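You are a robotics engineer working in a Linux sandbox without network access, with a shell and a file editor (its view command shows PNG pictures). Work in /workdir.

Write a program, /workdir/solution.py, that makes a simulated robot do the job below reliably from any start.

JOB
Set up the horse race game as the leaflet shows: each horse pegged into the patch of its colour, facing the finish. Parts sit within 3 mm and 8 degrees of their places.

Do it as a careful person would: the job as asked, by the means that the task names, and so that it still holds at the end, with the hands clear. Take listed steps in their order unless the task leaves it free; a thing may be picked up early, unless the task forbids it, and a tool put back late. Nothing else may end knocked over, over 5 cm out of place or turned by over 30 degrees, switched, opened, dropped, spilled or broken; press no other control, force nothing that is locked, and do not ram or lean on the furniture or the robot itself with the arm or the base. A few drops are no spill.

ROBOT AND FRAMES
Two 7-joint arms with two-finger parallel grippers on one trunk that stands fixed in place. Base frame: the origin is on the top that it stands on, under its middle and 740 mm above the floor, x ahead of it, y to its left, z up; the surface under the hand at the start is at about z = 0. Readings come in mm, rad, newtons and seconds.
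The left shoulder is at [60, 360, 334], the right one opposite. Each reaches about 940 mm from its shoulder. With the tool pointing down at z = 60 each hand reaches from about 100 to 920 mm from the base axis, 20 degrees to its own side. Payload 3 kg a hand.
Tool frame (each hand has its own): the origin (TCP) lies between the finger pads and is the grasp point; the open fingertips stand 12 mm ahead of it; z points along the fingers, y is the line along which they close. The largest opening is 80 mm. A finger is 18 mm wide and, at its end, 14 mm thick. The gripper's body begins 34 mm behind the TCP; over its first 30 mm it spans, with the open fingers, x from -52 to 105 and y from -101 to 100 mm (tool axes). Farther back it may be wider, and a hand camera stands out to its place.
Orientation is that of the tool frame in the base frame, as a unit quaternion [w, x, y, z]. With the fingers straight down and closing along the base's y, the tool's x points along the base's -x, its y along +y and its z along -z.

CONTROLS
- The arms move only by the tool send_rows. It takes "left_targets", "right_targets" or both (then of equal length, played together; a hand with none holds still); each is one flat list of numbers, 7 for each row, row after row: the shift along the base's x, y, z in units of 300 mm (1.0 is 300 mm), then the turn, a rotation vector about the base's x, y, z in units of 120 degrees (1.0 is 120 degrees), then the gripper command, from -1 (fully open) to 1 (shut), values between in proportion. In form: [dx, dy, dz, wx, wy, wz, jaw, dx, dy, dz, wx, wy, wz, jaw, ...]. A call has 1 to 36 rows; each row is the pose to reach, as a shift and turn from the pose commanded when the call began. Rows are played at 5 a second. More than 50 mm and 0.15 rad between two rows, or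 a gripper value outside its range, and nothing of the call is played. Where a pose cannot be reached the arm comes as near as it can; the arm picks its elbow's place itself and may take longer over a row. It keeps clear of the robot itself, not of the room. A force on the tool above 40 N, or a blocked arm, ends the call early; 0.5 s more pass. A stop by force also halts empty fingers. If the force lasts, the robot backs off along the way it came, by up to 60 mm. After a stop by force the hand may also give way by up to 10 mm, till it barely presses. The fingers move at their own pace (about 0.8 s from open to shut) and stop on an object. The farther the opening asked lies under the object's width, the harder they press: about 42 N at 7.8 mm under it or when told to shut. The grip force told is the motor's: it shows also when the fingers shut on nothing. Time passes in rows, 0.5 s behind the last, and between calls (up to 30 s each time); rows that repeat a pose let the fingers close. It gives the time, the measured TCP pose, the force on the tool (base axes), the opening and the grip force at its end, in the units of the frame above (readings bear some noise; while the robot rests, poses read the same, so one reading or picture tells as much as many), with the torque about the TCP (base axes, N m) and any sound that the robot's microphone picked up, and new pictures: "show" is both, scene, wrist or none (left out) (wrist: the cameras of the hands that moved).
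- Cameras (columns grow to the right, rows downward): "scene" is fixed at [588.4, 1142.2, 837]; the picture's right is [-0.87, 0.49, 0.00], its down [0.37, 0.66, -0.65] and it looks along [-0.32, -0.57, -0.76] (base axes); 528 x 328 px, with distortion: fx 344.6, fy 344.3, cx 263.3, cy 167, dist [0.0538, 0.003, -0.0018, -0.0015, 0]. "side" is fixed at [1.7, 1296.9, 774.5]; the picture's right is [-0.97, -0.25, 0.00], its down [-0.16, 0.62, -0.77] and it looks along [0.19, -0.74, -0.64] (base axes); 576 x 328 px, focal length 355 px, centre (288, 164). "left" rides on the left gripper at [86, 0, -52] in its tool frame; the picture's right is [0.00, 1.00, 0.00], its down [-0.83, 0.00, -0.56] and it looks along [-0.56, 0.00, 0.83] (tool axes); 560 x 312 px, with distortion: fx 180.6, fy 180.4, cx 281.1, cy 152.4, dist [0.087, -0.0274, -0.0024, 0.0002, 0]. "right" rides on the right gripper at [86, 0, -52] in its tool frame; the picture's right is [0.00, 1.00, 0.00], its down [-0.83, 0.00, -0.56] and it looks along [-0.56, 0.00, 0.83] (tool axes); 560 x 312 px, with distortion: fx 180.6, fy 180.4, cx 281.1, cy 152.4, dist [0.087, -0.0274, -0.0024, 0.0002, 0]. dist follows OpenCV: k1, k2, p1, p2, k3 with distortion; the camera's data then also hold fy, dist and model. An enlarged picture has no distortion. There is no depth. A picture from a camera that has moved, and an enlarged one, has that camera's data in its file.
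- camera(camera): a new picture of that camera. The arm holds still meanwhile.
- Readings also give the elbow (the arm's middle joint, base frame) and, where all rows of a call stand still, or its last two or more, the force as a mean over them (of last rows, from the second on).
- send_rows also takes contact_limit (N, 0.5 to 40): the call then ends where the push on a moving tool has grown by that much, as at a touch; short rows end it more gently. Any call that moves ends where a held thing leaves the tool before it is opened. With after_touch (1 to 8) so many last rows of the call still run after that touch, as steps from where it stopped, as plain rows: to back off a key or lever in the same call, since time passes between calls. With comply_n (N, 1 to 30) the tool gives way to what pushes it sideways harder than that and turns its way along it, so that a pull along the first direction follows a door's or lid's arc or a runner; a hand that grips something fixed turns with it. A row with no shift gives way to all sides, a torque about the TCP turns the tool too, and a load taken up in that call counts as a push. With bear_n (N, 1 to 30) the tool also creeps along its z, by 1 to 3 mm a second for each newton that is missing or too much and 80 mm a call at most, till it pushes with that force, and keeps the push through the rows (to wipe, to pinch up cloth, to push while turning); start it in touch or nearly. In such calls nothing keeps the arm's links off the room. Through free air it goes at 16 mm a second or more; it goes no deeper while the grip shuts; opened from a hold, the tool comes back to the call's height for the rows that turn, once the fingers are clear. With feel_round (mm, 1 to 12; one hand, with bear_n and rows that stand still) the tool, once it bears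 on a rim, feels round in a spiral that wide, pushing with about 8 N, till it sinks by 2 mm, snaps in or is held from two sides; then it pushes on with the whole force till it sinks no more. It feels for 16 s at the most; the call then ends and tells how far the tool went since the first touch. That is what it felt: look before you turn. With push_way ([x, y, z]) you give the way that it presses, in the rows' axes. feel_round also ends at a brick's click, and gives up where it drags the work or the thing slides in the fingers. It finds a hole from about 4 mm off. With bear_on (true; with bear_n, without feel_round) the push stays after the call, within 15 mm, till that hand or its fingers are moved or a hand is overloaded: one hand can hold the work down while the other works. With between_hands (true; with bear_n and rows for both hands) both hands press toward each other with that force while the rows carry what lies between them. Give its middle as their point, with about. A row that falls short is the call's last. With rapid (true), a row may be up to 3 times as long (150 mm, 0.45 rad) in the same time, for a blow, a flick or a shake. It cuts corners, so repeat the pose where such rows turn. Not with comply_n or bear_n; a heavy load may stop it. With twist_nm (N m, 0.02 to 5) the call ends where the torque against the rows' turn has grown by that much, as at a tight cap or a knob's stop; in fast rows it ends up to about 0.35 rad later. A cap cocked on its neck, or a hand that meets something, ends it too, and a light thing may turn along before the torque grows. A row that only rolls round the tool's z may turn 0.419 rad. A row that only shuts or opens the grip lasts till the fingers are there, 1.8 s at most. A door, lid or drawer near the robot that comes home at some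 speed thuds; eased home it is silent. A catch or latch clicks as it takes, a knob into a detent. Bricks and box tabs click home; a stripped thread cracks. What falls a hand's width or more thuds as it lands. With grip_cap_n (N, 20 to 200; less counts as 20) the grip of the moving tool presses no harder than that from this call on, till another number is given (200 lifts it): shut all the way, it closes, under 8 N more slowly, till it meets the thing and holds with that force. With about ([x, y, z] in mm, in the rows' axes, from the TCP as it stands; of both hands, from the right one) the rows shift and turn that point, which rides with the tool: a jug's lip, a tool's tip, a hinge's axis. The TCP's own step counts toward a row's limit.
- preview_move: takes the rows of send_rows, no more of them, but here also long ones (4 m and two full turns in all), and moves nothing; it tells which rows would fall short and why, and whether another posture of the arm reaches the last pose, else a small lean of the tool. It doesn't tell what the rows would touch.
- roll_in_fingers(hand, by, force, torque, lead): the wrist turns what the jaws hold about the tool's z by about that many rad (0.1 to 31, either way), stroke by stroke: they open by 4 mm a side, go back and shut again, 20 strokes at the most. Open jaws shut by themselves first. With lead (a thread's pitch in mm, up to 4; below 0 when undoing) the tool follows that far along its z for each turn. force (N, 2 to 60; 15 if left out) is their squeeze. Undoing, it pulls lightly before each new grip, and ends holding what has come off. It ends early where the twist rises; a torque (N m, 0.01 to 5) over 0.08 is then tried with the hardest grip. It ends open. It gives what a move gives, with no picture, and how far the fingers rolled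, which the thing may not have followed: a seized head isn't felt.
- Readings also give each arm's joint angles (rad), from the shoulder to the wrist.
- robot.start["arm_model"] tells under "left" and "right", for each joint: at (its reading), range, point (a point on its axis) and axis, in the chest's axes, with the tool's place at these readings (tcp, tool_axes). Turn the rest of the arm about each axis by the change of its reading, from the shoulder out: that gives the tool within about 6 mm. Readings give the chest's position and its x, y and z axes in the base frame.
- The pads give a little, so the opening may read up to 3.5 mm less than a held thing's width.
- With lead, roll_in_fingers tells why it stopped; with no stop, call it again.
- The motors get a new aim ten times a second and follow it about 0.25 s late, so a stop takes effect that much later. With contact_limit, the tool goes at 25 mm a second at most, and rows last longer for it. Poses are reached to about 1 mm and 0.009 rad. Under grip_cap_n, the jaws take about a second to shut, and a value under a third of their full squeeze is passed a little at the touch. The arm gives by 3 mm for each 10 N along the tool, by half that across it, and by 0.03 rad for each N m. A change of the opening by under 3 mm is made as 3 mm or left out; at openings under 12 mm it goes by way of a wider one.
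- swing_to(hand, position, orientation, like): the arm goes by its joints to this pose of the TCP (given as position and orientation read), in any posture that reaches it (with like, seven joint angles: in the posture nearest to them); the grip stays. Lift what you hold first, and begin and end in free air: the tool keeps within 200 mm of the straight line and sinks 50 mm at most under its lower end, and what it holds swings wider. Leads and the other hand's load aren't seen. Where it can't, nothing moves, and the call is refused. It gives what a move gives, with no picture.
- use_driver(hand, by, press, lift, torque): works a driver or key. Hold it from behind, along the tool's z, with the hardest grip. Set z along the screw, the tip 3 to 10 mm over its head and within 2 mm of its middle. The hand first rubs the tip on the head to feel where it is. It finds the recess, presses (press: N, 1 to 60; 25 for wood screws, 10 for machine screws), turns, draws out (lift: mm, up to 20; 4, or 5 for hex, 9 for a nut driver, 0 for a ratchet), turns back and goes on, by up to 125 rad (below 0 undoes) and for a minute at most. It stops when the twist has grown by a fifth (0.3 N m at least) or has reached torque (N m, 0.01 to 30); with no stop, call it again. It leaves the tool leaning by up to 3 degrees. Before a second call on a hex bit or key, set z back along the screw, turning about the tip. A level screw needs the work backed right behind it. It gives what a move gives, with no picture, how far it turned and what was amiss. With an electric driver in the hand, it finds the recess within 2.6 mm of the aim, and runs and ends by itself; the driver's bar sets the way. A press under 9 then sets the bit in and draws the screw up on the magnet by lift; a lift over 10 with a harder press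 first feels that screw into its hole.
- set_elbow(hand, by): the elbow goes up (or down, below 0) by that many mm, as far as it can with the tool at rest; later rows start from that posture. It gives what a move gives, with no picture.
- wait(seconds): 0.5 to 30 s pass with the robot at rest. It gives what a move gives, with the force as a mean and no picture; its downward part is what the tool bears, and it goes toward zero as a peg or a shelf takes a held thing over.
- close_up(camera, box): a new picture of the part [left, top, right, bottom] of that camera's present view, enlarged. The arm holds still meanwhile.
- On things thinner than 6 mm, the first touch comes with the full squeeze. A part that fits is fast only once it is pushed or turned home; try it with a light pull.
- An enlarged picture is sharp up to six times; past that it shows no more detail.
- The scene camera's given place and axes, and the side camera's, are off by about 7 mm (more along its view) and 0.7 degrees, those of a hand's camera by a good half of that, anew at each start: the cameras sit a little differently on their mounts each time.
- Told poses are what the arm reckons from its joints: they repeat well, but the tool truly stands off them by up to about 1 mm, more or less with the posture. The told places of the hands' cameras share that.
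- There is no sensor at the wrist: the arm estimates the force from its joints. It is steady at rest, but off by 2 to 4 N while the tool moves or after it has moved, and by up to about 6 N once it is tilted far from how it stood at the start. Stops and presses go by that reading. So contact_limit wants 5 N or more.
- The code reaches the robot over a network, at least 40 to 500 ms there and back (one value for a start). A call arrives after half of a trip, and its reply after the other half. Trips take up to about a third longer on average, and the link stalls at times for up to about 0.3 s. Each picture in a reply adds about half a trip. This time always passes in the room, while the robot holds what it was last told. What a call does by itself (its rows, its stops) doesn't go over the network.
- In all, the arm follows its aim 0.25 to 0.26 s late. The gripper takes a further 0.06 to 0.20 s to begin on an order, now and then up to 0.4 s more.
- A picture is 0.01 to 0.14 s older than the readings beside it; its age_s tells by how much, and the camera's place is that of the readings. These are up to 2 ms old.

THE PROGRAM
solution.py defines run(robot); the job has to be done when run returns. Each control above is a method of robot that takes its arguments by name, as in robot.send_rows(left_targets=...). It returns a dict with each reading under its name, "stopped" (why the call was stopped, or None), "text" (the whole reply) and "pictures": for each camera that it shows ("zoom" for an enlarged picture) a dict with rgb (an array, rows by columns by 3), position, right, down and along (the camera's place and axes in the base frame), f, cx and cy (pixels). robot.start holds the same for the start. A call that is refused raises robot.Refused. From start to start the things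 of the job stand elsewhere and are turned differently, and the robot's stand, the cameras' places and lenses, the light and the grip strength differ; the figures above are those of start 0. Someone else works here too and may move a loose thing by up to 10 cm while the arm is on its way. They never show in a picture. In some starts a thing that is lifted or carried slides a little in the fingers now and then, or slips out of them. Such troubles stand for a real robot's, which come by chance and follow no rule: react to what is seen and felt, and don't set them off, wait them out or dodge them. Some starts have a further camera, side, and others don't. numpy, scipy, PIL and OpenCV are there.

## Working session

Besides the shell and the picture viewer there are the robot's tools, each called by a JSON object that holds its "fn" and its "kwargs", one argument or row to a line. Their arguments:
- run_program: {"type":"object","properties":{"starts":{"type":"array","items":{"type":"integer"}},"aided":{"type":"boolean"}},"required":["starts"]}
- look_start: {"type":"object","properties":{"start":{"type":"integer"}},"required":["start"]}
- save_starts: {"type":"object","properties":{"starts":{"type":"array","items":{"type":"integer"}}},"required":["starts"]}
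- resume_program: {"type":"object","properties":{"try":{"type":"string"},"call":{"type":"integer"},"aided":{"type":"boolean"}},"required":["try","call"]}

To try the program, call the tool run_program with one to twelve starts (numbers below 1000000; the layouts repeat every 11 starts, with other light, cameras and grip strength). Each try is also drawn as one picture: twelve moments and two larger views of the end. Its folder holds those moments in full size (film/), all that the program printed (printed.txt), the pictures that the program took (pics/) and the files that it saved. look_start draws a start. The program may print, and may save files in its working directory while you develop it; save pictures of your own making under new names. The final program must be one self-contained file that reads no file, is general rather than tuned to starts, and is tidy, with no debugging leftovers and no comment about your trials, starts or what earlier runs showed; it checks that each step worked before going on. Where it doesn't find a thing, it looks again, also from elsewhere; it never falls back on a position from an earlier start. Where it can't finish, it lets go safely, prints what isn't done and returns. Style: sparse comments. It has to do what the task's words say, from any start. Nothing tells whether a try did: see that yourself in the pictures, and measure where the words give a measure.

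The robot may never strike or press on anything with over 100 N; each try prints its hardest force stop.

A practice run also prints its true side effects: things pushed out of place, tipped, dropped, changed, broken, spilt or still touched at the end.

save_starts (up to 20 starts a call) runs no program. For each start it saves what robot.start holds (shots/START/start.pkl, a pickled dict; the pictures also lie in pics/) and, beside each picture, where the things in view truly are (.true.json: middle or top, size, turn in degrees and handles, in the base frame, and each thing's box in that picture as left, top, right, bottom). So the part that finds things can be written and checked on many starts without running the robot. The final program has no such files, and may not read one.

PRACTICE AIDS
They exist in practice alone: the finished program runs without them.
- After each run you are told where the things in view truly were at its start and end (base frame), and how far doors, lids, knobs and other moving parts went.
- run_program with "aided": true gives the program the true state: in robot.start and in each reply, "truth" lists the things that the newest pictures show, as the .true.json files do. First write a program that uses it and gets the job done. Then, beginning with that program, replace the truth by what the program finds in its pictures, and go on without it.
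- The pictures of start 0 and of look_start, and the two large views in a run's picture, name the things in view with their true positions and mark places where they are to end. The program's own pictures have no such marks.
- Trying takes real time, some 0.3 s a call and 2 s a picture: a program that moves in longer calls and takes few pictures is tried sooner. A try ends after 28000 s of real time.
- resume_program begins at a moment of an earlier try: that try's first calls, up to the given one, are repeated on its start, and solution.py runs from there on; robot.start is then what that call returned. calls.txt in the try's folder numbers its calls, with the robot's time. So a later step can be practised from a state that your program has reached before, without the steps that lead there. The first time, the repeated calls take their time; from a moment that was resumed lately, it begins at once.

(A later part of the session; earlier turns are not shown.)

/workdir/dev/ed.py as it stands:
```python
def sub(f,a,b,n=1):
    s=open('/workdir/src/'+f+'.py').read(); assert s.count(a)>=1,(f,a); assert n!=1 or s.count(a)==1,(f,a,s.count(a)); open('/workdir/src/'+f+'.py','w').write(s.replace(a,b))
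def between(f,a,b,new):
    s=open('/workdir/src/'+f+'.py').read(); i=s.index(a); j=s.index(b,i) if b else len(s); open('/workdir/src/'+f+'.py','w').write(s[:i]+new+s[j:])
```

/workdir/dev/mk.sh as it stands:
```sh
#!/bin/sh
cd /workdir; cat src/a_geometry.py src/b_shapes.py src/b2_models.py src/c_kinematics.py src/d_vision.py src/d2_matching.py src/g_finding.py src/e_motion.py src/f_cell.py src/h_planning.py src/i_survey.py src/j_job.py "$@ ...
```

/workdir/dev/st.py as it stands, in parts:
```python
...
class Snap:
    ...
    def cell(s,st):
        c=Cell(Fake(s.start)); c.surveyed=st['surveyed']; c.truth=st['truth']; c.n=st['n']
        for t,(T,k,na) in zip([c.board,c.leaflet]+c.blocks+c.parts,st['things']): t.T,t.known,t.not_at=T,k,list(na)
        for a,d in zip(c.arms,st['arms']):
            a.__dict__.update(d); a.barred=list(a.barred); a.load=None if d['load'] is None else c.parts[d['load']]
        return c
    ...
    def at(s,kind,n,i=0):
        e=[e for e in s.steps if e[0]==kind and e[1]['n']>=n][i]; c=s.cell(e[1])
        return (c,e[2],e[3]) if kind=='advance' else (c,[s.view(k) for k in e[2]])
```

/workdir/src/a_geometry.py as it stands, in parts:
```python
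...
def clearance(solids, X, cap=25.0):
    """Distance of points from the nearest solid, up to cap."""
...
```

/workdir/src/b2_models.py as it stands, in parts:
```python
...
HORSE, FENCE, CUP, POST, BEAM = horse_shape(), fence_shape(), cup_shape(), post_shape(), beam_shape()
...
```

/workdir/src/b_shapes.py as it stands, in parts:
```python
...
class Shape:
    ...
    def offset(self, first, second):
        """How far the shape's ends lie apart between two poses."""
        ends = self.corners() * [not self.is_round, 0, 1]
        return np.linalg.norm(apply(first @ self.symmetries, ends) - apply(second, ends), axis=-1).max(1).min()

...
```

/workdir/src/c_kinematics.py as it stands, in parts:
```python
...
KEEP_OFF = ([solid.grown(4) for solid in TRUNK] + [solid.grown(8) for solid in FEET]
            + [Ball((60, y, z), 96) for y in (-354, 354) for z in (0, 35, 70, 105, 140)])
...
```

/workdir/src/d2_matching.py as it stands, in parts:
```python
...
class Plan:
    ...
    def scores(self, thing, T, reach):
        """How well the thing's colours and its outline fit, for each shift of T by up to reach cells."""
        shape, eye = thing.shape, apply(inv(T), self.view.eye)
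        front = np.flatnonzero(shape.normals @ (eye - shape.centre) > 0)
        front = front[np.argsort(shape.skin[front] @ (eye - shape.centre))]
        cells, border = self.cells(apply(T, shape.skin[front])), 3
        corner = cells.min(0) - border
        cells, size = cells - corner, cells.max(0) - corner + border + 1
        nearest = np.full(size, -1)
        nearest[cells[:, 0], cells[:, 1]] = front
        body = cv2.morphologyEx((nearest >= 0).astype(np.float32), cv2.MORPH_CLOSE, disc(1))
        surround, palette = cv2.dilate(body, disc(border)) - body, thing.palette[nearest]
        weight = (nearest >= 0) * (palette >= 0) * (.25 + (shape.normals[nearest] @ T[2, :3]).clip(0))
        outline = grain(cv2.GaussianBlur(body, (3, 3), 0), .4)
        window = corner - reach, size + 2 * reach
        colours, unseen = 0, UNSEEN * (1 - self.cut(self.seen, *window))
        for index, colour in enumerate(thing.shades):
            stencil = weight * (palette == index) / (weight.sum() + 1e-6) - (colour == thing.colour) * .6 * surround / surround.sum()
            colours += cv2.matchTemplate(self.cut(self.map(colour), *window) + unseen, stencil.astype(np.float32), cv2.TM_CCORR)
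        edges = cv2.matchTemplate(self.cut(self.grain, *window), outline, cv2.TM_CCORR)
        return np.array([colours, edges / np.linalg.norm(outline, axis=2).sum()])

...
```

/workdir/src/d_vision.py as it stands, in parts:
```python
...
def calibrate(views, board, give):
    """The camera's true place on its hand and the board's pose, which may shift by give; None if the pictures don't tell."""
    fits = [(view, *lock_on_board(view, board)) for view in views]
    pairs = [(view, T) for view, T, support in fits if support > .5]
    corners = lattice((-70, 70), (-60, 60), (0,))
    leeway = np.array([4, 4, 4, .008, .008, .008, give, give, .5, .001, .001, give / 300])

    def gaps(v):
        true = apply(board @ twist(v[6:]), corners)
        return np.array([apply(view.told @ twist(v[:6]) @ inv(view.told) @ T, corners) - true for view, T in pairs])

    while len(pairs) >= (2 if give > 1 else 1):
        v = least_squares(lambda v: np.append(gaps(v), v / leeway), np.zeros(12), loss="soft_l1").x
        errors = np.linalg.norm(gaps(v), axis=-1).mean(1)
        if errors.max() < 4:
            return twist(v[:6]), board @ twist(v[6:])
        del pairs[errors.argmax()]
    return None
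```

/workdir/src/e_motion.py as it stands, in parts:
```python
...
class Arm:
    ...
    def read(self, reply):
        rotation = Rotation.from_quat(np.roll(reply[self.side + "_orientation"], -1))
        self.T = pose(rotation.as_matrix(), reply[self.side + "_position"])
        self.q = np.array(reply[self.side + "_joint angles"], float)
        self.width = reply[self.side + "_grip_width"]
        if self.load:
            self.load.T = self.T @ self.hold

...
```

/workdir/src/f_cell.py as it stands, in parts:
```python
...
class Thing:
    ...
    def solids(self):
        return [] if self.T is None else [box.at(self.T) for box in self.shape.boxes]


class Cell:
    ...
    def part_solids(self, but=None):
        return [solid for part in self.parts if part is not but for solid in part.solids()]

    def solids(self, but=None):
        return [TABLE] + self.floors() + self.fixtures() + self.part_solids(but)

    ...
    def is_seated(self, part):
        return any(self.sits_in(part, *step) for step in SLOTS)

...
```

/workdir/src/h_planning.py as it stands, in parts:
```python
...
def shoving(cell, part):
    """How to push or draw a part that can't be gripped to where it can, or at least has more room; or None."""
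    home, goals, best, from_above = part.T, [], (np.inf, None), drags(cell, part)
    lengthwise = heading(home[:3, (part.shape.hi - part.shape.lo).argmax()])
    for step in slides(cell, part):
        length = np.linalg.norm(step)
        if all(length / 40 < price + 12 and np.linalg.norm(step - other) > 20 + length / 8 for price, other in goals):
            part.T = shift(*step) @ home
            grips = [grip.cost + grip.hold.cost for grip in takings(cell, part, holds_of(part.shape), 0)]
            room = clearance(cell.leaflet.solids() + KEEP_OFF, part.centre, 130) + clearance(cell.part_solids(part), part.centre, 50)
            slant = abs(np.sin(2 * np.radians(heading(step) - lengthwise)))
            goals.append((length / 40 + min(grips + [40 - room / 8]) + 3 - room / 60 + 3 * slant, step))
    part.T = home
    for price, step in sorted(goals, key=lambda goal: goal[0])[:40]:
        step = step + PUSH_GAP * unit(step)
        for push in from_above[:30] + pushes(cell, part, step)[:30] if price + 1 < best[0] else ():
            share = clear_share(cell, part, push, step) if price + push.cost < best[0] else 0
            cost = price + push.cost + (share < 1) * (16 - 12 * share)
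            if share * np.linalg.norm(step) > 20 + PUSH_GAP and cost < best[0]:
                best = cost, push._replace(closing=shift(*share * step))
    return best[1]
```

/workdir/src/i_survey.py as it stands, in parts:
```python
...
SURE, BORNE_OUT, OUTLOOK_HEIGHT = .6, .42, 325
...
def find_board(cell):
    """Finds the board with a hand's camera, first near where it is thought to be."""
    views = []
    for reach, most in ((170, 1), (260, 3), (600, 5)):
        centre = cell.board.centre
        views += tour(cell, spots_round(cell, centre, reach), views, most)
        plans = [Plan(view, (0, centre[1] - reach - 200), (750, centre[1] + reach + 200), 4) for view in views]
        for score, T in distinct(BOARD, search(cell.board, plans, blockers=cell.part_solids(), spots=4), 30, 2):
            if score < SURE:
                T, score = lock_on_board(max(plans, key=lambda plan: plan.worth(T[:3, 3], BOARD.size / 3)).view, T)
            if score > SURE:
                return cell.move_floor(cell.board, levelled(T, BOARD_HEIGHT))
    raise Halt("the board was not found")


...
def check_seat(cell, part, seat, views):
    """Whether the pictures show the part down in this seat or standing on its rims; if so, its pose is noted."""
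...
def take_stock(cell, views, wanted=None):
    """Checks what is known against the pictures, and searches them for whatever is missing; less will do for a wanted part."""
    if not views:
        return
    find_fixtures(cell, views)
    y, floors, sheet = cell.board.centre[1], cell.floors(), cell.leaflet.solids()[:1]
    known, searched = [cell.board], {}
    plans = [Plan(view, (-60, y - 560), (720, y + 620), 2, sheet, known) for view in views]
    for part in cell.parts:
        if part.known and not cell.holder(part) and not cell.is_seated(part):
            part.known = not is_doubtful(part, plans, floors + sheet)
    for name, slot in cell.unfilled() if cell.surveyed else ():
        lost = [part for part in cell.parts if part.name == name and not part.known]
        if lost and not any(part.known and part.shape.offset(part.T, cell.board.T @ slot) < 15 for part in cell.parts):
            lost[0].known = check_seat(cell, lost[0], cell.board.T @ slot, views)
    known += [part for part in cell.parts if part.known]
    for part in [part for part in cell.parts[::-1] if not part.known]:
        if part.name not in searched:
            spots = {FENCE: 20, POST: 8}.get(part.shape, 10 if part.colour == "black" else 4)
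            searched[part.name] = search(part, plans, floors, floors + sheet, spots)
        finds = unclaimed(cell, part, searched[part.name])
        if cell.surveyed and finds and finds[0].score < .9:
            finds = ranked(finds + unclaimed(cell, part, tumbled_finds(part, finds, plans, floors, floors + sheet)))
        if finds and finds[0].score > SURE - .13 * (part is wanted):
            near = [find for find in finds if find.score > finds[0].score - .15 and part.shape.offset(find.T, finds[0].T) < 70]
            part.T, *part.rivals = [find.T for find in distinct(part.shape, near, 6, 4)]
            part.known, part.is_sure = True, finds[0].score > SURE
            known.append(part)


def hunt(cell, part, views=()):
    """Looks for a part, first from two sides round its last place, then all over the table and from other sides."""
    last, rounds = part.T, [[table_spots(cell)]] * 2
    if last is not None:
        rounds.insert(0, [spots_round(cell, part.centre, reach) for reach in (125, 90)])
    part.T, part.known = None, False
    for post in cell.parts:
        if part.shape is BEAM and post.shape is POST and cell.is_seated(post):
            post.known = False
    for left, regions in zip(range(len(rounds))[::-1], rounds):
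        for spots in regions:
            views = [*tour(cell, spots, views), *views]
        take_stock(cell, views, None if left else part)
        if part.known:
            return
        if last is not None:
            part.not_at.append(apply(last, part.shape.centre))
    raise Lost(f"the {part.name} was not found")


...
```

```bash
cd /workdir; python - <<'E'
exec(open('dev/ed.py').read())
sub('i_survey','''    for reach, most in ((170, 1), (260, 3), (600, 5)):''','''    for reach, most, enough in ((170, 1, .55), (260, 3, .5), (600, 5, .45)):''')
sub('i_survey','''            if score > SURE:
                return cell.move_floor''','''            if score > enough:
                return cell.move_floor''')
sub('d_vision','in fits if support > .5]','in fits if support > .45]')
sub('i_survey','''        lost = [part for part in cell.parts if part.name == name and not part.known]
        if lost and not any(part.known and part.shape.offset(part.T, cell.board.T @ slot) < 15 for part in cell.parts):
            lost[0].known = check_seat(cell, lost[0], cell.board.T @ slot, views)
''','''        seat, lost = cell.board.T @ slot, [part for part in cell.parts if part.name == name and not part.known]
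        if lost and not any(part.known and part.shape.offset(part.T, seat) < 15 for part in cell.parts):
            nearest = min(lost, key=lambda part: 100 if part.T is None else part.shape.offset(part.T, seat))
            nearest.known = check_seat(cell, nearest, seat, views)
''')
sub('i_survey','''    part.T, part.known = None, False
    for post in cell.parts:
        if part.shape is BEAM and post.shape is POST and cell.is_seated(post):
            post.known = False
''','''        for post in cell.parts if part.shape is BEAM else ():
            if post.shape is POST and cell.is_seated(post) and np.linalg.norm((post.centre - part.centre)[:2]) < 200:
                post.known = False
    part.T, part.known = None, False
''')
sub('d2_matching','''            stencil = weight * (palette == index) / (weight.sum() + 1e-6) - (colour == thing.colour) * .6 * surround / surround.sum()
''','''            stencil = weight * (palette == index) / (weight.sum() + 1e-6)
            stencil -= (colour == thing.colour) * .6 * surround / surround.sum()
''')
sub('h_planning','''            room = clearance(cell.leaflet.solids() + KEEP_OFF, part.centre, 130) + clearance(cell.part_solids(part), part.centre, 50)
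''','''            room = clearance(cell.leaflet.solids() + KEEP_OFF, part.centre, 130)
            room += clearance(cell.part_solids(part), part.centre, 50)
''')
E
sh dev/mk.sh; grep -n -A22 "^def hunt" src/i_survey.py; grep -n -A12 "^def clearance" src/*.py; python - <<'E'
exec(open('/workdir/dev/st.py').read())
S=Snap('046_start1105'); c,views=S.at('stock',442)
print([(p.name,p.T is not None and p.centre) for p in c.parts if not p.known])
take_stock(c,views)
print([(p.name,p.known,p.T is not None and p.centre) for p in c.parts[-3:]])
E
```

```text
215:def hunt(cell, part, views=()):
216-    """Looks for a part, first from two sides round its last place, then all over the table and from other sides."""
217-    last, rounds = part.T, [[table_spots(cell)]] * 2
218-    if last is not None:
219-        rounds.insert(0, [spots_round(cell, part.centre, reach) for reach in (125, 90)])
220-        for post in cell.parts if part.shape is BEAM else ():
221-            if post.shape is POST and cell.is_seated(post) and np.linalg.norm((post.centre - part.centre)[:2]) < 200:
222-                post.known = False
223-    part.T, part.known = None, False
224-    for left, regions in zip(range(len(rounds))[::-1], rounds):
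225-        for spots in regions:
226-            views = [*tour(cell, spots, views), *views]
227-        take_stock(cell, views, None if left else part)
228-        if part.known:
229-            return
230-        if last is not None:
231-            part.not_at.append(apply(last, part.shape.centre))
232-    raise Lost(f"the {part.name} was not found")
233-
234-
235-def get_ready(cell):
236-    """Finds the board, learns the hands' cameras and surveys the table."""
237-    glimpse = glimpse_board(cell)
src/a_geometry.py:127:def clearance(solids, X, cap=25.0):
src/a_geometry.py-128-    """Distance of points from the nearest solid, up to cap."""
src/a_geometry.py-129-    flat = X.reshape(-1, 3)
src/a_geometry.py-130-    gap = np.full(len(flat), float(cap))
src/a_geometry.py-131-    lo, hi = flat.min(0, initial=np.inf) - cap, flat.max(0, initial=-np.inf) + cap
src/a_geometry.py-132-    for solid in solids:
src/a_geometry.py-133-        if (solid.centre - solid.extent < hi).all() and (solid.centre + solid.extent > lo).all():
src/a_geometry.py-134-            near = (np.abs(flat - solid.centre) < solid.extent + cap).all(1)
src/a_geometry.py-135-            gap[near] = np.minimum(gap[near], solid.distance(flat[near]))
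src/a_geometry.py-136-    return gap.reshape(X.shape[:-1])
src/a_geometry.py-137-
src/a_geometry.py-138-
src/a_geometry.py-139-def hidden(solids, X, eye):
[('post', array([467.7, 270.5,  60. ])), ('post', array([223.8, 263.3,  60. ])), ('beam', False)]
[('post', False, array([467.7, 270.5,  60. ])), ('post', True, array([223.8, 263.3,  60. ])), ('beam', True, array([323.2,   6.3,  13. ]))]
```

```bash
cd /workdir; cp -r src src_bak14; sh dev/mk.sh dev/wrap.py; python -c "import ast;ast.parse(open('solution.py').read())"
```

```text
(no output)
```

{"fn": "run_program", "kwargs": {
  "starts": [1320,1321,1322,1323,1324,1325,1326,1327,1328,1329,1330]
}}

```text
start 1320: the program ran to its end; ended at 1265 s after 703 calls; force stops 0; side effects: none; picture: runs/047_start1320/film.png
truly, at the start (base frame, mm): race track board middle [319.0, 469.0, 11.0], turned -92.0 degrees; red horse middle [503.0, 848.0, 25.0], turned -177.0 degrees; blue horse middle [321.0, 925.0, 25.0], turned -27.0 degrees; yellow horse middle [109.0, 737.0, 25.0], turned 20.0 degrees; purple horse middle [132.0, 869.0, 25.0], turned -136.0 degrees; orange horse middle [459.0, 687.0, 25.0], turned -16.0 degrees; black horse middle [58.0, 604.0, 25.0], turned -25.0 degrees; white fence middle [112.0, 222.0, 5.0], turned 52.0 degrees; white fence middle [79.0, 110.0, 20.0], turned 110.0 degrees; white fence middle [359.0, 202.0, 30.0], turned -90.0 degrees; white fence middle [122.0, 535.0, 20.0], turned 86.0 degrees; striped post middle [459.0, 251.0, 58.0], turned -90.0 degrees; striped post middle [459.0, 203.0, 58.0], turned -90.0 degrees; little gold cup middle [459.0, 155.0, 35.0], turned -90.0 degrees; finish beam middle [349.0, 102.0, 13.0], turned -95.0 degrees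; vanilla ring donut middle [399.0, 14.0, 18.0], turned -82.0 degrees
truly, at the end (base frame, mm): race track board middle [320.0, 467.0, 11.0], turned -92.0 degrees; red horse middle [414.0, 596.0, 37.0], turned -91.0 degrees; blue horse middle [376.0, 533.0, 37.0], turned -91.0 degrees; yellow horse middle [342.0, 599.0, 37.0], turned -92.0 degrees; purple horse middle [304.0, 535.0, 37.0], turned -92.0 degrees; orange horse middle [270.0, 600.0, 37.0], turned -92.0 degrees; black horse middle [233.0, 537.0, 37.0], turned -91.0 degrees; white fence middle [198.0, 446.0, 32.0], turned -92.0 degrees; white fence middle [441.0, 439.0, 32.0], turned -92.0 degrees; white fence middle [445.0, 568.0, 32.0], turned -91.0 degrees; white fence middle [201.0, 574.0, 32.0], turned -91.0 degrees; striped post middle [440.0, 348.0, 60.0], turned -92.0 degrees; striped post middle [195.0, 354.0, 60.0], turned -2.0 degrees; little gold cup middle [334.0, 309.0, 37.0], turned -77.0 degrees; finish beam middle [317.0, 351.0, 110.0], turned -92.0 degrees
Setback: the blue horse slipped out
Setback: the black horse slipped out
Setback: the black horse was missed
The game is set up.

start 1321: the program ran to its end; ended at 717 s after 424 calls; force stops 0; side effects: none; picture: runs/047_start1321/film.png
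truly, at the start (base frame, mm): race track board middle [361.0, 276.0, 11.0], turned -90.0 degrees; red horse middle [353.0, 211.0, 28.0], turned 156.0 degrees; blue horse middle [307.0, 754.0, 25.0], turned -60.0 degrees; yellow horse middle [467.0, 573.0, 25.0], turned 84.0 degrees; purple horse middle [162.0, 492.0, 25.0], turned -148.0 degrees; orange horse middle [464.0, 664.0, 25.0], turned 68.0 degrees; black horse middle [393.0, 682.0, 25.0], turned 173.0 degrees; white fence middle [216.0, -4.0, 30.0], turned -92.0 degrees; white fence middle [261.0, -5.0, 30.0], turned -92.0 degrees; white fence middle [123.0, -16.0, 20.0], turned 61.0 degrees; white fence middle [351.0, -9.0, 30.0], turned -92.0 degrees; striped post middle [408.0, 37.0, 58.0], turned -92.0 degrees; striped post middle [406.0, -11.0, 58.0], turned -92.0 degrees; little gold cup middle [547.0, 22.0, 25.0], turned 60.0 degrees; finish beam middle [347.0, -110.0, 13.0], turned -87.0 degrees; race game leaflet middle [620.0, 269.0, 133.0], turned -89.0 degrees
truly, at the end (base frame, mm): race track board middle [361.0, 276.0, 11.0], turned -90.0 degrees; red horse middle [450.0, 409.0, 37.0], turned -90.0 degrees; blue horse middle [414.0, 345.0, 37.0], turned -90.0 degrees; yellow horse middle [378.0, 408.0, 37.0], turned -90.0 degrees; purple horse middle [343.0, 344.0, 37.0], turned -90.0 degrees; orange horse middle [306.0, 409.0, 37.0], turned -90.0 degrees; black horse middle [271.0, 344.0, 37.0], turned -90.0 degrees; white fence middle [238.0, 380.0, 32.0], turned 90.0 degrees; white fence middle [482.0, 253.0, 32.0], turned -90.0 degrees; white fence middle [239.0, 252.0, 32.0], turned -90.0 degrees; white fence middle [482.0, 381.0, 32.0], turned -90.0 degrees; striped post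 middle [483.0, 161.0, 60.0], turned 28.0 degrees; striped post middle [239.0, 161.0, 60.0], turned 108.0 degrees; little gold cup middle [379.0, 119.0, 37.0], turned 105.0 degrees; finish beam middle [362.0, 161.0, 110.0], turned 90.0 degrees
The game is set up.

start 1322: the program ran to its end; ended at 784 s after 441 calls; force stops 0; side effects: none; picture: runs/047_start1322/film.png
truly, at the start (base frame, mm): race track board middle [335.0, 180.0, 11.0], turned -90.0 degrees; red horse middle [531.0, 466.0, 25.0], turned -77.0 degrees; blue horse middle [476.0, 602.0, 25.0], turned -172.0 degrees; yellow horse middle [100.0, 173.0, 25.0], turned -136.0 degrees; purple horse middle [111.0, 570.0, 25.0], turned 3.0 degrees; orange horse middle [469.0, 404.0, 25.0], turned -43.0 degrees; black horse middle [378.0, 653.0, 25.0], turned -178.0 degrees; white fence middle [217.0, -130.0, 30.0], turned -54.0 degrees; white fence middle [129.0, -130.0, 20.0], turned -99.0 degrees; white fence middle [316.0, -101.0, 30.0], turned -94.0 degrees; white fence middle [361.0, -104.0, 30.0], turned -94.0 degrees; striped post middle [419.0, -60.0, 58.0], turned -94.0 degrees; striped post middle [416.0, -108.0, 58.0], turned -94.0 degrees; little gold cup middle [501.0, -107.0, 12.0], turned 93.0 degrees; finish beam middle [332.0, -210.0, 13.0], turned -92.0 degrees; race game leaflet middle [608.0, 142.0, 133.0], turned -88.0 degrees
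truly, at the end (base frame, mm): race track board middle [336.0, 180.0, 11.0], turned -90.0 degrees; red horse middle [426.0, 312.0, 37.0], turned -90.0 degrees; blue horse middle [390.0, 247.0, 37.0], turned -89.0 degrees; yellow horse middle [354.0, 312.0, 37.0], turned -90.0 degrees; purple horse middle [318.0, 248.0, 37.0], turned -90.0 degrees; orange horse middle [282.0, 312.0, 37.0], turned -90.0 degrees; black horse middle [246.0, 248.0, 37.0], turned -90.0 degrees; white fence middle [214.0, 156.0, 32.0], turned -90.0 degrees; white fence middle [214.0, 284.0, 32.0], turned 90.0 degrees; white fence middle [458.0, 155.0, 32.0], turned -90.0 degrees; white fence middle [458.0, 284.0, 32.0], turned -90.0 degrees; striped post middle [458.0, 64.0, 60.0], turned 160.0 degrees; striped post middle [214.0, 64.0, 60.0], turned -94.0 degrees; little gold cup middle [354.0, 22.0, 37.0], turned 10.0 degrees; finish beam middle [337.0, 64.0, 110.0], turned -90.0 degrees
Setback: the left arm has no way there
The game is set up.

start 1323: the program ran to its end; ended at 719 s after 431 calls; force stops 0; side effects: none; picture: runs/047_start1323/film.png
truly, at the start (base frame, mm): race track board middle [333.0, 37.0, 11.0], turned -86.0 degrees; red horse middle [214.0, 466.0, 25.0], turned -81.0 degrees; blue horse middle [457.0, 278.0, 25.0], turned 90.0 degrees; yellow horse middle [279.0, 502.0, 25.0], turned 74.0 degrees; purple horse middle [58.0, 175.0, 25.0], turned 123.0 degrees; orange horse middle [500.0, 296.0, 25.0], turned -97.0 degrees; black horse middle [438.0, 505.0, 25.0], turned -158.0 degrees; white fence middle [225.0, -248.0, 30.0], turned -90.0 degrees; white fence middle [93.0, -128.0, 20.0], turned 95.0 degrees; white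 fence middle [315.0, -248.0, 30.0], turned -90.0 degrees; white fence middle [111.0, -207.0, 20.0], turned -1.0 degrees; striped post middle [415.0, -200.0, 58.0], turned -90.0 degrees; striped post middle [415.0, -248.0, 58.0], turned -90.0 degrees; little gold cup middle [516.0, -275.0, 25.0], turned 66.0 degrees; finish beam middle [357.0, -355.0, 13.0], turned -85.0 degrees; race game leaflet middle [615.0, 16.0, 133.0], turned -90.0 degrees
truly, at the end (base frame, mm): race track board middle [332.0, 37.0, 11.0], turned -86.0 degrees; red horse middle [413.0, 175.0, 37.0], turned -86.0 degrees; blue horse middle [382.0, 108.0, 37.0], turned -85.0 degrees; yellow horse middle [341.0, 169.0, 37.0], turned -86.0 degrees; purple horse middle [310.0, 103.0, 37.0], turned -86.0 degrees; orange horse middle [269.0, 164.0, 37.0], turned -86.0 degrees; black horse middle [238.0, 98.0, 37.0], turned -85.0 degrees; white fence middle [455.0, 21.0, 32.0], turned -86.0 degrees; white fence middle [204.0, 132.0, 32.0], turned -86.0 degrees; white fence middle [447.0, 149.0, 32.0], turned -86.0 degrees; white fence middle [212.0, 4.0, 32.0], turned -86.0 degrees; striped post middle [462.0, -70.0, 60.0], turned 5.0 degrees; striped post middle [219.0, -87.0, 60.0], turned -138.0 degrees; little gold cup middle [361.0, -119.0, 37.0], turned -126.0 degrees; finish beam middle [340.0, -79.0, 110.0], turned 94.0 degrees
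The game is set up.

start 1324: the program ran to its end; ended at 772 s after 414 calls; force stops 0; side effects: none; picture: runs/047_start1324/film.png
truly, at the start (base frame, mm): race track board middle [310.0, 385.0, 11.0], turned -91.0 degrees; red horse middle [527.0, 663.0, 25.0], turned -47.0 degrees; blue horse middle [157.0, 776.0, 25.0], turned -36.0 degrees; yellow horse middle [250.0, 637.0, 35.0], turned -90.0 degrees; purple horse middle [484.0, 814.0, 25.0], turned -153.0 degrees; orange horse middle [59.0, 637.0, 25.0], turned -143.0 degrees; black horse middle [377.0, 809.0, 25.0], turned 11.0 degrees; white fence middle [225.0, 102.0, 30.0], turned -90.0 degrees; white fence middle [270.0, 102.0, 30.0], turned -90.0 degrees; white fence middle [315.0, 102.0, 30.0], turned -90.0 degrees; white fence middle [549.0, 97.0, 20.0], turned 47.0 degrees; striped post middle [415.0, 150.0, 58.0], turned -90.0 degrees; striped post middle [415.0, 102.0, 58.0], turned -90.0 degrees; little gold cup middle [129.0, 180.0, 25.0], turned 147.0 degrees; finish beam middle [274.0, -6.0, 13.0], turned -89.0 degrees; vanilla ring donut middle [399.0, -86.0, 18.0], turned -82.0 degrees
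truly, at the end (base frame, mm): race track board middle [310.0, 385.0, 11.0], turned -91.0 degrees; red horse middle [403.0, 515.0, 37.0], turned -91.0 degrees; blue horse middle [366.0, 452.0, 37.0], turned -90.0 degrees; yellow horse middle [331.0, 517.0, 37.0], turned -91.0 degrees; purple horse middle [294.0, 454.0, 37.0], turned -91.0 degrees; orange horse middle [259.0, 518.0, 37.0], turned -91.0 degrees; black horse middle [222.0, 455.0, 37.0], turned -91.0 degrees; white fence middle [190.0, 491.0, 32.0], turned 89.0 degrees; white fence middle [187.0, 364.0, 32.0], turned -91.0 degrees; white fence middle [434.0, 486.0, 32.0], turned -91.0 degrees; white fence middle [432.0, 359.0, 32.0], turned 89.0 degrees; striped post middle [430.0, 267.0, 60.0], turned 149.0 degrees; striped post middle [186.0, 272.0, 60.0], turned -3.0 degrees; little gold cup middle [326.0, 227.0, 37.0], turned 175.0 degrees; finish beam middle [309.0, 270.0, 110.0], turned -91.0 degrees
The game is set up.

start 1325: the program ran to its end; ended at 835 s after 462 calls; force stops 0; side effects: none; picture: runs/047_start1325/film.png
truly, at the start (base frame, mm): race track board middle [343.0, 383.0, 11.0], turned -89.0 degrees; red horse middle [83.0, 662.0, 25.0], turned -25.0 degrees; blue horse middle [512.0, 700.0, 25.0], turned 83.0 degrees; yellow horse middle [460.0, 629.0, 25.0], turned 163.0 degrees; purple horse middle [182.0, 675.0, 6.0], turned 164.0 degrees; orange horse middle [63.0, 496.0, 25.0], turned -127.0 degrees; black horse middle [353.0, 827.0, 25.0], turned -46.0 degrees; white fence middle [216.0, 72.0, 30.0], turned 125.0 degrees; white fence middle [270.0, 102.0, 30.0], turned -90.0 degrees; white fence middle [328.0, 179.0, 20.0],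 turned -179.0 degrees; white fence middle [360.0, 102.0, 30.0], turned -90.0 degrees; striped post middle [415.0, 150.0, 58.0], turned -90.0 degrees; striped post middle [415.0, 102.0, 58.0], turned -90.0 degrees; little gold cup middle [519.0, 115.0, 25.0], turned -154.0 degrees; finish beam middle [271.0, -6.0, 13.0], turned -89.0 degrees; horse block middle [325.0, 680.0, 10.0], turned -90.0 degrees
truly, at the end (base frame, mm): race track board middle [344.0, 383.0, 11.0], turned -89.0 degrees; red horse middle [431.0, 517.0, 37.0], turned -89.0 degrees; blue horse middle [397.0, 452.0, 37.0], turned -88.0 degrees; yellow horse middle [359.0, 515.0, 37.0], turned -89.0 degrees; purple horse middle [324.0, 451.0, 37.0], turned -90.0 degrees; orange horse middle [287.0, 514.0, 37.0], turned -89.0 degrees; black horse middle [253.0, 449.0, 37.0], turned -88.0 degrees; white fence middle [222.0, 357.0, 32.0], turned 91.0 degrees; white fence middle [220.0, 485.0, 32.0], turned 91.0 degrees; white fence middle [463.0, 489.0, 32.0], turned -89.0 degrees; white fence middle [466.0, 362.0, 32.0], turned 91.0 degrees; striped post middle [225.0, 265.0, 60.0], turned -45.0 degrees; striped post middle [469.0, 269.0, 60.0], turned 62.0 degrees; little gold cup middle [365.0, 226.0, 37.0], turned -107.0 degrees; finish beam middle [347.0, 268.0, 110.0], turned -89.0 degrees
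The game is set up.

start 1326: the program ran to its end; ended at 757 s after 450 calls; force stops 0; side effects: none; picture: runs/047_start1326/film.png
truly, at the start (base frame, mm): race track board middle [326.0, 272.0, 11.0], turned -91.0 degrees; red horse middle [330.0, 749.0, 25.0], turned 58.0 degrees; blue horse middle [512.0, 582.0, 25.0], turned 6.0 degrees; yellow horse middle [218.0, 723.0, 25.0], turned 168.0 degrees; purple horse middle [78.0, 539.0, 25.0], turned 92.0 degrees; orange horse middle [170.0, 498.0, 25.0], turned -139.0 degrees; black horse middle [520.0, 641.0, 25.0], turned 111.0 degrees; white fence middle [72.0, 194.0, 20.0], turned -38.0 degrees; white fence middle [117.0, 28.0, 20.0], turned 41.0 degrees; white fence middle [322.0, -10.0, 30.0], turned -88.0 degrees; white fence middle [367.0, -8.0, 30.0], turned -88.0 degrees; striped post middle [420.0, 42.0, 58.0], turned -88.0 degrees; striped post middle [422.0, -6.0, 58.0], turned -88.0 degrees; little gold cup middle [72.0, -72.0, 25.0], turned -29.0 degrees; finish beam middle [466.0, -113.0, 13.0], turned 91.0 degrees; horse block middle [325.0, 580.0, 10.0], turned -90.0 degrees
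truly, at the end (base frame, mm): race track board middle [326.0, 270.0, 11.0], turned -91.0 degrees; red horse middle [419.0, 400.0, 37.0], turned -91.0 degrees; blue horse middle [382.0, 336.0, 37.0], turned -91.0 degrees; yellow horse middle [347.0, 402.0, 37.0], turned -91.0 degrees; purple horse middle [310.0, 339.0, 37.0], turned -91.0 degrees; orange horse middle [275.0, 403.0, 37.0], turned -91.0 degrees; black horse middle [238.0, 340.0, 37.0], turned -91.0 degrees; white fence middle [207.0, 377.0, 32.0], turned 89.0 degrees; white fence middle [204.0, 249.0, 32.0], turned -91.0 degrees; white fence middle [448.0, 244.0, 32.0], turned -91.0 degrees; white fence middle [450.0, 372.0, 32.0], turned -91.0 degrees; striped post middle [446.0, 152.0, 60.0], turned -160.0 degrees; striped post middle [202.0, 156.0, 60.0], turned 166.0 degrees; little gold cup middle [341.0, 112.0, 37.0], turned 29.0 degrees; finish beam middle [324.0, 154.0, 110.0], turned -91.0 degrees
The game is set up.

start 1327: the program ran to its end; ended at 968 s after 553 calls; force stops 0; side effects: none; picture: runs/047_start1327/film.png
truly, at the start (base frame, mm): race track board middle [335.0, 380.0, 11.0], turned -90.0 degrees; red horse middle [480.0, 681.0, 25.0], turned -138.0 degrees; blue horse middle [124.0, 643.0, 25.0], turned 101.0 degrees; yellow horse middle [471.0, 625.0, 25.0], turned -10.0 degrees; purple horse middle [135.0, 491.0, 25.0], turned -30.0 degrees; orange horse middle [400.0, 637.0, 35.0], turned -90.0 degrees; black horse middle [178.0, 647.0, 6.0], turned 148.0 degrees; white fence middle [240.0, 117.0, 30.0], turned -96.0 degrees; white fence middle [285.0, 112.0, 30.0], turned -96.0 degrees; white fence middle [111.0, 142.0, 20.0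], turned 42.0 degrees; white fence middle [375.0, 103.0, 30.0], turned -96.0 degrees; striped post middle [434.0, 146.0, 58.0], turned -96.0 degrees; striped post middle [430.0, 98.0, 58.0], turned -96.0 degrees; little gold cup middle [516.0, 105.0, 25.0], turned 85.0 degrees; finish beam middle [335.0, -4.0, 13.0], turned -90.0 degrees; race game leaflet middle [607.0, 381.0, 133.0], turned -94.0 degrees
truly, at the end (base frame, mm): race track board middle [335.0, 379.0, 11.0], turned -90.0 degrees; red horse middle [424.0, 511.0, 37.0], turned -89.0 degrees; blue horse middle [388.0, 447.0, 37.0], turned -90.0 degrees; yellow horse middle [352.0, 510.0, 37.0], turned -89.0 degrees; purple horse middle [317.0, 447.0, 37.0], turned -89.0 degrees; orange horse middle [280.0, 510.0, 37.0], turned -90.0 degrees; black horse middle [244.0, 447.0, 37.0], turned -90.0 degrees; white fence middle [212.0, 483.0, 32.0], turned 90.0 degrees; white fence middle [456.0, 355.0, 32.0], turned 90.0 degrees; white fence middle [212.0, 354.0, 32.0], turned 90.0 degrees; white fence middle [456.0, 483.0, 32.0], turned 90.0 degrees; striped post middle [457.0, 263.0, 60.0], turned -139.0 degrees; striped post middle [213.0, 262.0, 60.0], turned -47.0 degrees; little gold cup middle [354.0, 221.0, 37.0], turned 129.0 degrees; finish beam middle [335.0, 263.0, 110.0], turned -90.0 degrees
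The game is set up.

start 1328: the program ran to its end; ended at 583 s after 385 calls; force stops 0; side effects: none; picture: runs/047_start1328/film.png
truly, at the start (base frame, mm): race track board middle [341.0, -512.0, 11.0], turned -92.0 degrees; red horse middle [325.0, -263.0, 35.0], turned -90.0 degrees; blue horse middle [475.0, -77.0, 25.0], turned -66.0 degrees; yellow horse middle [137.0, -238.0, 25.0], turned 24.0 degrees; purple horse middle [138.0, -473.0, 25.0], turned -153.0 degrees; orange horse middle [206.0, -82.0, 25.0], turned -10.0 degrees; black horse middle [544.0, -174.0, 25.0], turned -173.0 degrees; white fence middle [225.0, -798.0, 30.0], turned -90.0 degrees; white fence middle [270.0, -798.0, 30.0], turned -90.0 degrees; white fence middle [116.0, -595.0, 20.0], turned -84.0 degrees; white fence middle [130.0, -774.0, 20.0], turned 31.0 degrees; striped post middle [415.0, -750.0, 58.0], turned -90.0 degrees; striped post middle [415.0, -798.0, 58.0], turned -90.0 degrees; little gold cup middle [469.0, -748.0, 25.0], turned -119.0 degrees; finish beam middle [375.0, -908.0, 13.0], turned -89.0 degrees; horse block middle [325.0, -220.0, 10.0], turned -90.0 degrees
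truly, at the end (base frame, mm): race track board middle [342.0, -512.0, 11.0], turned -92.0 degrees; red horse middle [436.0, -383.0, 37.0], turned -92.0 degrees; blue horse middle [397.0, -446.0, 37.0], turned -92.0 degrees; yellow horse middle [364.0, -380.0, 37.0], turned -92.0 degrees; purple horse middle [326.0, -444.0, 37.0], turned -92.0 degrees; orange horse middle [291.0, -379.0, 37.0], turned -92.0 degrees; black horse middle [254.0, -442.0, 37.0], turned -92.0 degrees; white fence middle [223.0, -405.0, 32.0], turned -92.0 degrees; white fence middle [463.0, -540.0, 32.0], turned -92.0 degrees; white fence middle [467.0, -412.0, 32.0], turned -92.0 degrees; white fence middle [219.0, -532.0, 32.0], turned 88.0 degrees; striped post middle [460.0, -632.0, 60.0], turned 104.0 degrees; striped post middle [216.0, -624.0, 60.0], turned 119.0 degrees; little gold cup middle [355.0, -670.0, 37.0], turned -151.0 degrees; finish beam middle [337.0, -628.0, 110.0], turned -92.0 degrees
The game is set up.

start 1329: the program ran to its end; ended at 866 s after 449 calls; force stops 0; side effects: none; picture: runs/047_start1329/film.png
truly, at the start (base frame, mm): race track board middle [339.0, 478.0, 11.0], turned -93.0 degrees; red horse middle [150.0, 493.0, 25.0], turned 53.0 degrees; blue horse middle [302.0, 939.0, 25.0], turned -119.0 degrees; yellow horse middle [130.0, 827.0, 25.0], turned -157.0 degrees; purple horse middle [93.0, 645.0, 25.0], turned -3.0 degrees; orange horse middle [466.0, 715.0, 25.0], turned 111.0 degrees; black horse middle [554.0, 812.0, 25.0], turned 54.0 degrees; white fence middle [225.0, 202.0, 30.0], turned -90.0 degrees; white fence middle [270.0, 202.0, 30.0], turned -90.0 degrees; white fence middle [566.0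, 179.0, 20.0], turned -141.0 degrees; white fence middle [360.0, 202.0, 30.0], turned -90.0 degrees; striped post middle [415.0, 250.0, 58.0], turned -90.0 degrees; striped post middle [415.0, 202.0, 58.0], turned -90.0 degrees; little gold cup middle [119.0, 229.0, 25.0], turned 120.0 degrees; finish beam middle [389.0, 87.0, 13.0], turned -88.0 degrees; vanilla ring donut middle [399.0, 14.0, 18.0], turned -82.0 degrees
truly, at the end (base frame, mm): race track board middle [338.0, 477.0, 11.0], turned -93.0 degrees; red horse middle [434.0, 605.0, 37.0], turned -93.0 degrees; blue horse middle [395.0, 543.0, 37.0], turned -93.0 degrees; yellow horse middle [362.0, 608.0, 37.0], turned -93.0 degrees; purple horse middle [324.0, 546.0, 37.0], turned -92.0 degrees; orange horse middle [290.0, 611.0, 37.0], turned -92.0 degrees; black horse middle [251.0, 549.0, 37.0], turned -92.0 degrees; white fence middle [221.0, 587.0, 32.0], turned 87.0 degrees; white fence middle [215.0, 458.0, 32.0], turned 88.0 degrees; white fence middle [459.0, 448.0, 32.0], turned 87.0 degrees; white fence middle [464.0, 576.0, 32.0], turned -92.0 degrees; striped post middle [211.0, 367.0, 60.0], turned -5.0 degrees; striped post middle [455.0, 356.0, 60.0], turned -93.0 degrees; little gold cup middle [349.0, 318.0, 37.0], turned 102.0 degrees; finish beam middle [334.0, 362.0, 110.0], turned -93.0 degrees
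The game is set up.

start 1330: the program ran to its end; ended at 788 s after 462 calls; force stops 0; side effects: none; picture: runs/047_start1330/film.png
truly, at the start (base frame, mm): race track board middle [318.0, -27.0, 11.0], turned -90.0 degrees; red horse middle [83.0, 177.0, 25.0], turned 109.0 degrees; blue horse middle [475.0, 347.0, 25.0], turned -62.0 degrees; yellow horse middle [135.0, 166.0, 25.0], turned 102.0 degrees; purple horse middle [299.0, 317.0, 35.0], turned -90.0 degrees; orange horse middle [374.0, 231.0, 35.0], turned -90.0 degrees; black horse middle [302.0, 410.0, 25.0], turned 33.0 degrees; white fence middle [225.0, -298.0, 30.0], turned -90.0 degrees; white fence middle [80.0, -191.0, 20.0], turned 100.0 degrees; white fence middle [315.0, -298.0, 30.0], turned -90.0 degrees; white fence middle [577.0, -256.0, 20.0], turned -125.0 degrees; striped post middle [415.0, -250.0, 58.0], turned -90.0 degrees; striped post middle [415.0, -298.0, 58.0], turned -90.0 degrees; little gold cup middle [492.0, -331.0, 11.0], turned 77.0 degrees; finish beam middle [273.0, -408.0, 13.0], turned -94.0 degrees; race game leaflet middle [605.0, 28.0, 133.0], turned -92.0 degrees
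truly, at the end (base frame, mm): race track board middle [317.0, -27.0, 11.0], turned -90.0 degrees; red horse middle [408.0, 104.0, 37.0], turned -90.0 degrees; blue horse middle [372.0, 41.0, 37.0], turned -90.0 degrees; yellow horse middle [336.0, 104.0, 37.0], turned -91.0 degrees; purple horse middle [300.0, 41.0, 37.0], turned -90.0 degrees; orange horse middle [264.0, 105.0, 37.0], turned -90.0 degrees; black horse middle [228.0, 41.0, 37.0], turned -91.0 degrees; white fence middle [195.0, -50.0, 32.0], turned 90.0 degrees; white fence middle [196.0, 78.0, 32.0], turned 90.0 degrees; white fence middle [439.0, -51.0, 32.0], turned 90.0 degrees; white fence middle [440.0, 76.0, 32.0], turned -90.0 degrees; striped post middle [439.0, -143.0, 60.0], turned -119.0 degrees; striped post middle [195.0, -143.0, 60.0], turned -150.0 degrees; little gold cup middle [334.0, -185.0, 37.0], turned -90.0 degrees; finish beam middle [317.0, -144.0, 110.0], turned -90.0 degrees; chocolate ring donut middle [241.0, -644.0, 18.0], turned 169.0 degrees
Setback: the purple horse slipped out
The game is set up.
```

```bash
cd /workdir; for f in runs/047_*/log.txt; do echo "$f $(grep -c BUG $f) bug; $(grep -c 'INSERT False' $f) insF; $(grep -c SLID $f) slid; $(grep -c HUNT $f) hunt; $(grep -c 'MAKE ROOM' $f) room; $(grep -c 'SET ASIDE' $f) aside; $(grep -c 'thud' $f) thud; $(grep -c REVIEW $f) rev"; done; grep -v "tour\|REFUSED\|seat .* True True\|fit aim\|search" runs/047_start1327/log.txt | grep -n "HUNT\|MAKE\|SHOVE\|shoved\|HALT\|NO WAY\|found\|stock\|SLID\|INSERT False\|hand_over" | cut -c1-170 | head -50; echo; grep -B12 -A8 "was missed" runs/047_start1320/log.txt | cut -c1-200
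```

```text
runs/047_start1320/log.txt 0 bug; 0 insF; 8 slid; 6 hunt; 0 room; 0 aside; 0 thud; 3 rev
runs/047_start1321/log.txt 0 bug; 1 insF; 2 slid; 0 hunt; 0 room; 0 aside; 0 thud; 3 rev
runs/047_start1322/log.txt 0 bug; 1 insF; 1 slid; 0 hunt; 0 room; 0 aside; 0 thud; 3 rev
runs/047_start1323/log.txt 0 bug; 0 insF; 1 slid; 0 hunt; 0 room; 0 aside; 0 thud; 3 rev
runs/047_start1324/log.txt 0 bug; 0 insF; 2 slid; 0 hunt; 0 room; 0 aside; 0 thud; 3 rev
runs/047_start1325/log.txt 0 bug; 1 insF; 3 slid; 1 hunt; 0 room; 0 aside; 0 thud; 3 rev
runs/047_start1326/log.txt 0 bug; 0 insF; 1 slid; 0 hunt; 0 room; 0 aside; 0 thud; 3 rev
runs/047_start1327/log.txt 0 bug; 0 insF; 7 slid; 3 hunt; 1 room; 0 aside; 0 thud; 3 rev
runs/047_start1328/log.txt 0 bug; 0 insF; 3 slid; 0 hunt; 0 room; 0 aside; 0 thud; 3 rev
runs/047_start1329/log.txt 0 bug; 0 insF; 4 slid; 2 hunt; 0 room; 0 aside; 0 thud; 3 rev
runs/047_start1330/log.txt 0 bug; 0 insF; 5 slid; 1 hunt; 0 room; 0 aside; 0 thud; 3 rev
5:  67   99.9   82 stock; missing ['post'] True
6: 110  159.8   91 stock; missing [] True
12: 119  181.0   93     gauge 0.64 0.64 0.65 0.71 0.71 0.64 0.65 0.65 n8 0.71 SLID [-0.5 -0.1  3.1] [0.5 2.9 0.3] tilt 3.1 
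28: 157  251.5  102     gauge 0.61 0.64 0.54 0.64 0.72 0.66 0.66 0.60 n8 0.72 SLID [3.5 0.2 1.7] [-0.1  9.9  0.1] tilt 9.8 
57: 197  307.2  114   hand_over
59: 207  327.4  115     fit hand_over horse 0.78 [ 1.   0.7  1.1  0.1  0.1 -0.2] yaw -36.3 tilt 107.3 
63: 213  340.9  118   hand_over
65: 221  354.1  119     fit hand_over horse 0.51 [0.9 2.9 1.4 0.3 0.5 0.4] yaw 179.0 tilt 71.4 
67: 229  370.9  121     gauge 0.39 0.59 0.59 0.59 0.59 0.51 0.49 0.60 n68 0.61 SLID [-5.6 -0.3 10.7] [ 0.6 12.9  0.5] tilt 65.5 
70: 232  376.4  123     gauge 0.47 0.44 0.49 0.49 0.47 0.46 0.50 0.45 n68 0.59 SLID [ 2.8 -0.4 -6.3] [  0.6 -14.4   0.2] tilt 14.3 
139: 340  546.5  149     gauge 0.57 0.63 0.63 0.63 0.64 0.63 0.63 0.62 n8 0.64 SLID [ 4.5  0.3 -4.6] [-0.1  3.3 -0.1] tilt 3.3 
164: 375  606.1  164 HUNT fence
165: 386  614.1  166 stock; missing [] True
166: 386  614.1  166  found fence [211.9 480.6  32. ] tilt 0 0 
174: 398  648.1  188   hand_over
176: 408  668.5  189     fit hand_over fence 0.50 [ 0.2 -1.6  0.4 -0.1 -0.3  0.4] yaw 55.3 tilt 22.2 
181: 422  697.0  193     gauge 0.54 0.59 0.60 0.58 0.49 0.59 0.60 0.57 n8 0.60 SLID [-2.   0.5 -0.3] [-0.2 -3.   0.1] tilt 7.1 
188: 432  711.6  201  plan cup [535.8  94.7  11.7] NO WAY
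189: 432  711.6  201 MAKE ROOM cup [535.8  94.7  11.7]
191: 432  711.6  223 SHOVE cup [535.8  94.7  11.7] right tilt 15 [555.8 115.7  26.9] [-13.8 -52.2   0. ]
196: 440  758.6  225   shoved to [515.7 107.2  24.8] 
226: 466  793.2  236 HUNT post
230: 478  806.4  269 stock; missing [] True
231: 478  806.4  269  found post [434.3 145.7  60. ] tilt 0 0 
248: 500  870.8  287 HUNT post
251: 510  880.3  316 stock; missing [] True
252: 510  880.3  316  found post [429.3  98.8  58. ] tilt 0 0 
261: 523  926.5  327     gauge 0.50 0.55 0.56 0.37 0.56 0.56 0.56 0.55 n68 0.56 SLID [-0.9 -0.2 -0.7] [ 0.5  2.9 -0.2] tilt 2.6 

 226  365.9  125     seat fence False False 0.00 0.00 0.00 0.00 
 226  365.9  125     seat fence False False 0.15 0.13 0.13 0.17 
 226  365.9  125     seat fence False False 0.19 0.18 0.14 0.10 
 226  365.9  127    search fence [(0.98, 125, 535, 5), (0.98, 125, 535, 5), (0.76, 140, 528, 5), (0.43, 142, 544, 20)]
 226  365.9  130    search black horse [(0.89, 114, 627, 6), (0.89, 115, 627, 6), (0.57, 115, 628, 6), (0.52, 116, 626, 6), (0.44, 318, 657, 25)]
 226  365.9  143    tumbled black horse [(0.8, 115, 627, 7, 91), (0.8, 115, 627, 7, 91), (0.8, 115, 627, 7, 92), (0.79, 115, 627, 7, 92)]
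 226  365.9  143 stock; missing [] True
 226  365.9  143  found black horse [114.5 626.5   6.3] tilt 93 0 
 226  365.9  146  plan black horse [114.5 626.5   6.3] 19.4 [l c2.9 tilt12 roll-0 at[-0. -8. -3.] w50+14] <meet [382. 394. 184.] w10> <meet [380. 361. 195.] w10> [l c2.0 tilt45 roll0 at[-13.  -0.  26.
 226  365.9  146   pick
 231  396.8  146     fit inspect horse 0.76 [ 0.5 -0.2 -0.2 -0.   0.  -0.1] yaw -90.9 tilt 93.0 
 232  400.6  146    rows l 4 [ 97.9 627.4  26.8] F [1.3 2.1 0.4] w 64.5  the force on the tool changed by as much as was a
 234  402.9  146 HALT in pick the black horse was missed
 234  402.9  146 HUNT black horse
 240  409.1  147 tour [array([329.7, 811.3, 377. ])]
 243  412.7  147 tour [array([425.5, 527.1, 355. ])]
 243  412.7  148     seat black horse False False 0.15 0.19 0.12 0.13 
 243  412.7  153    search black horse [(0.99, 100, 676, 6), (0.99, 100, 676, 6), (0.67, 134, 868, 25), (0.59, 100, 679, 6), (0.57, 102, 676, 6)]
 243  412.7  153 stock; missing [] True
 243  412.7  153  found black horse [100.5 676.2   6.3] tilt 93 0 
 243  412.7  156  plan black horse [100.5 676.2   6.3] 20.4 [l c3.8 tilt3 roll-0 at[-0. -8. -1.] w50+14] <meet [381. 392. 182.] w10> <meet [380. 361. 195.] w10> [l c2.0 tilt45 roll0 at[-13.  -0.  26.]
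```

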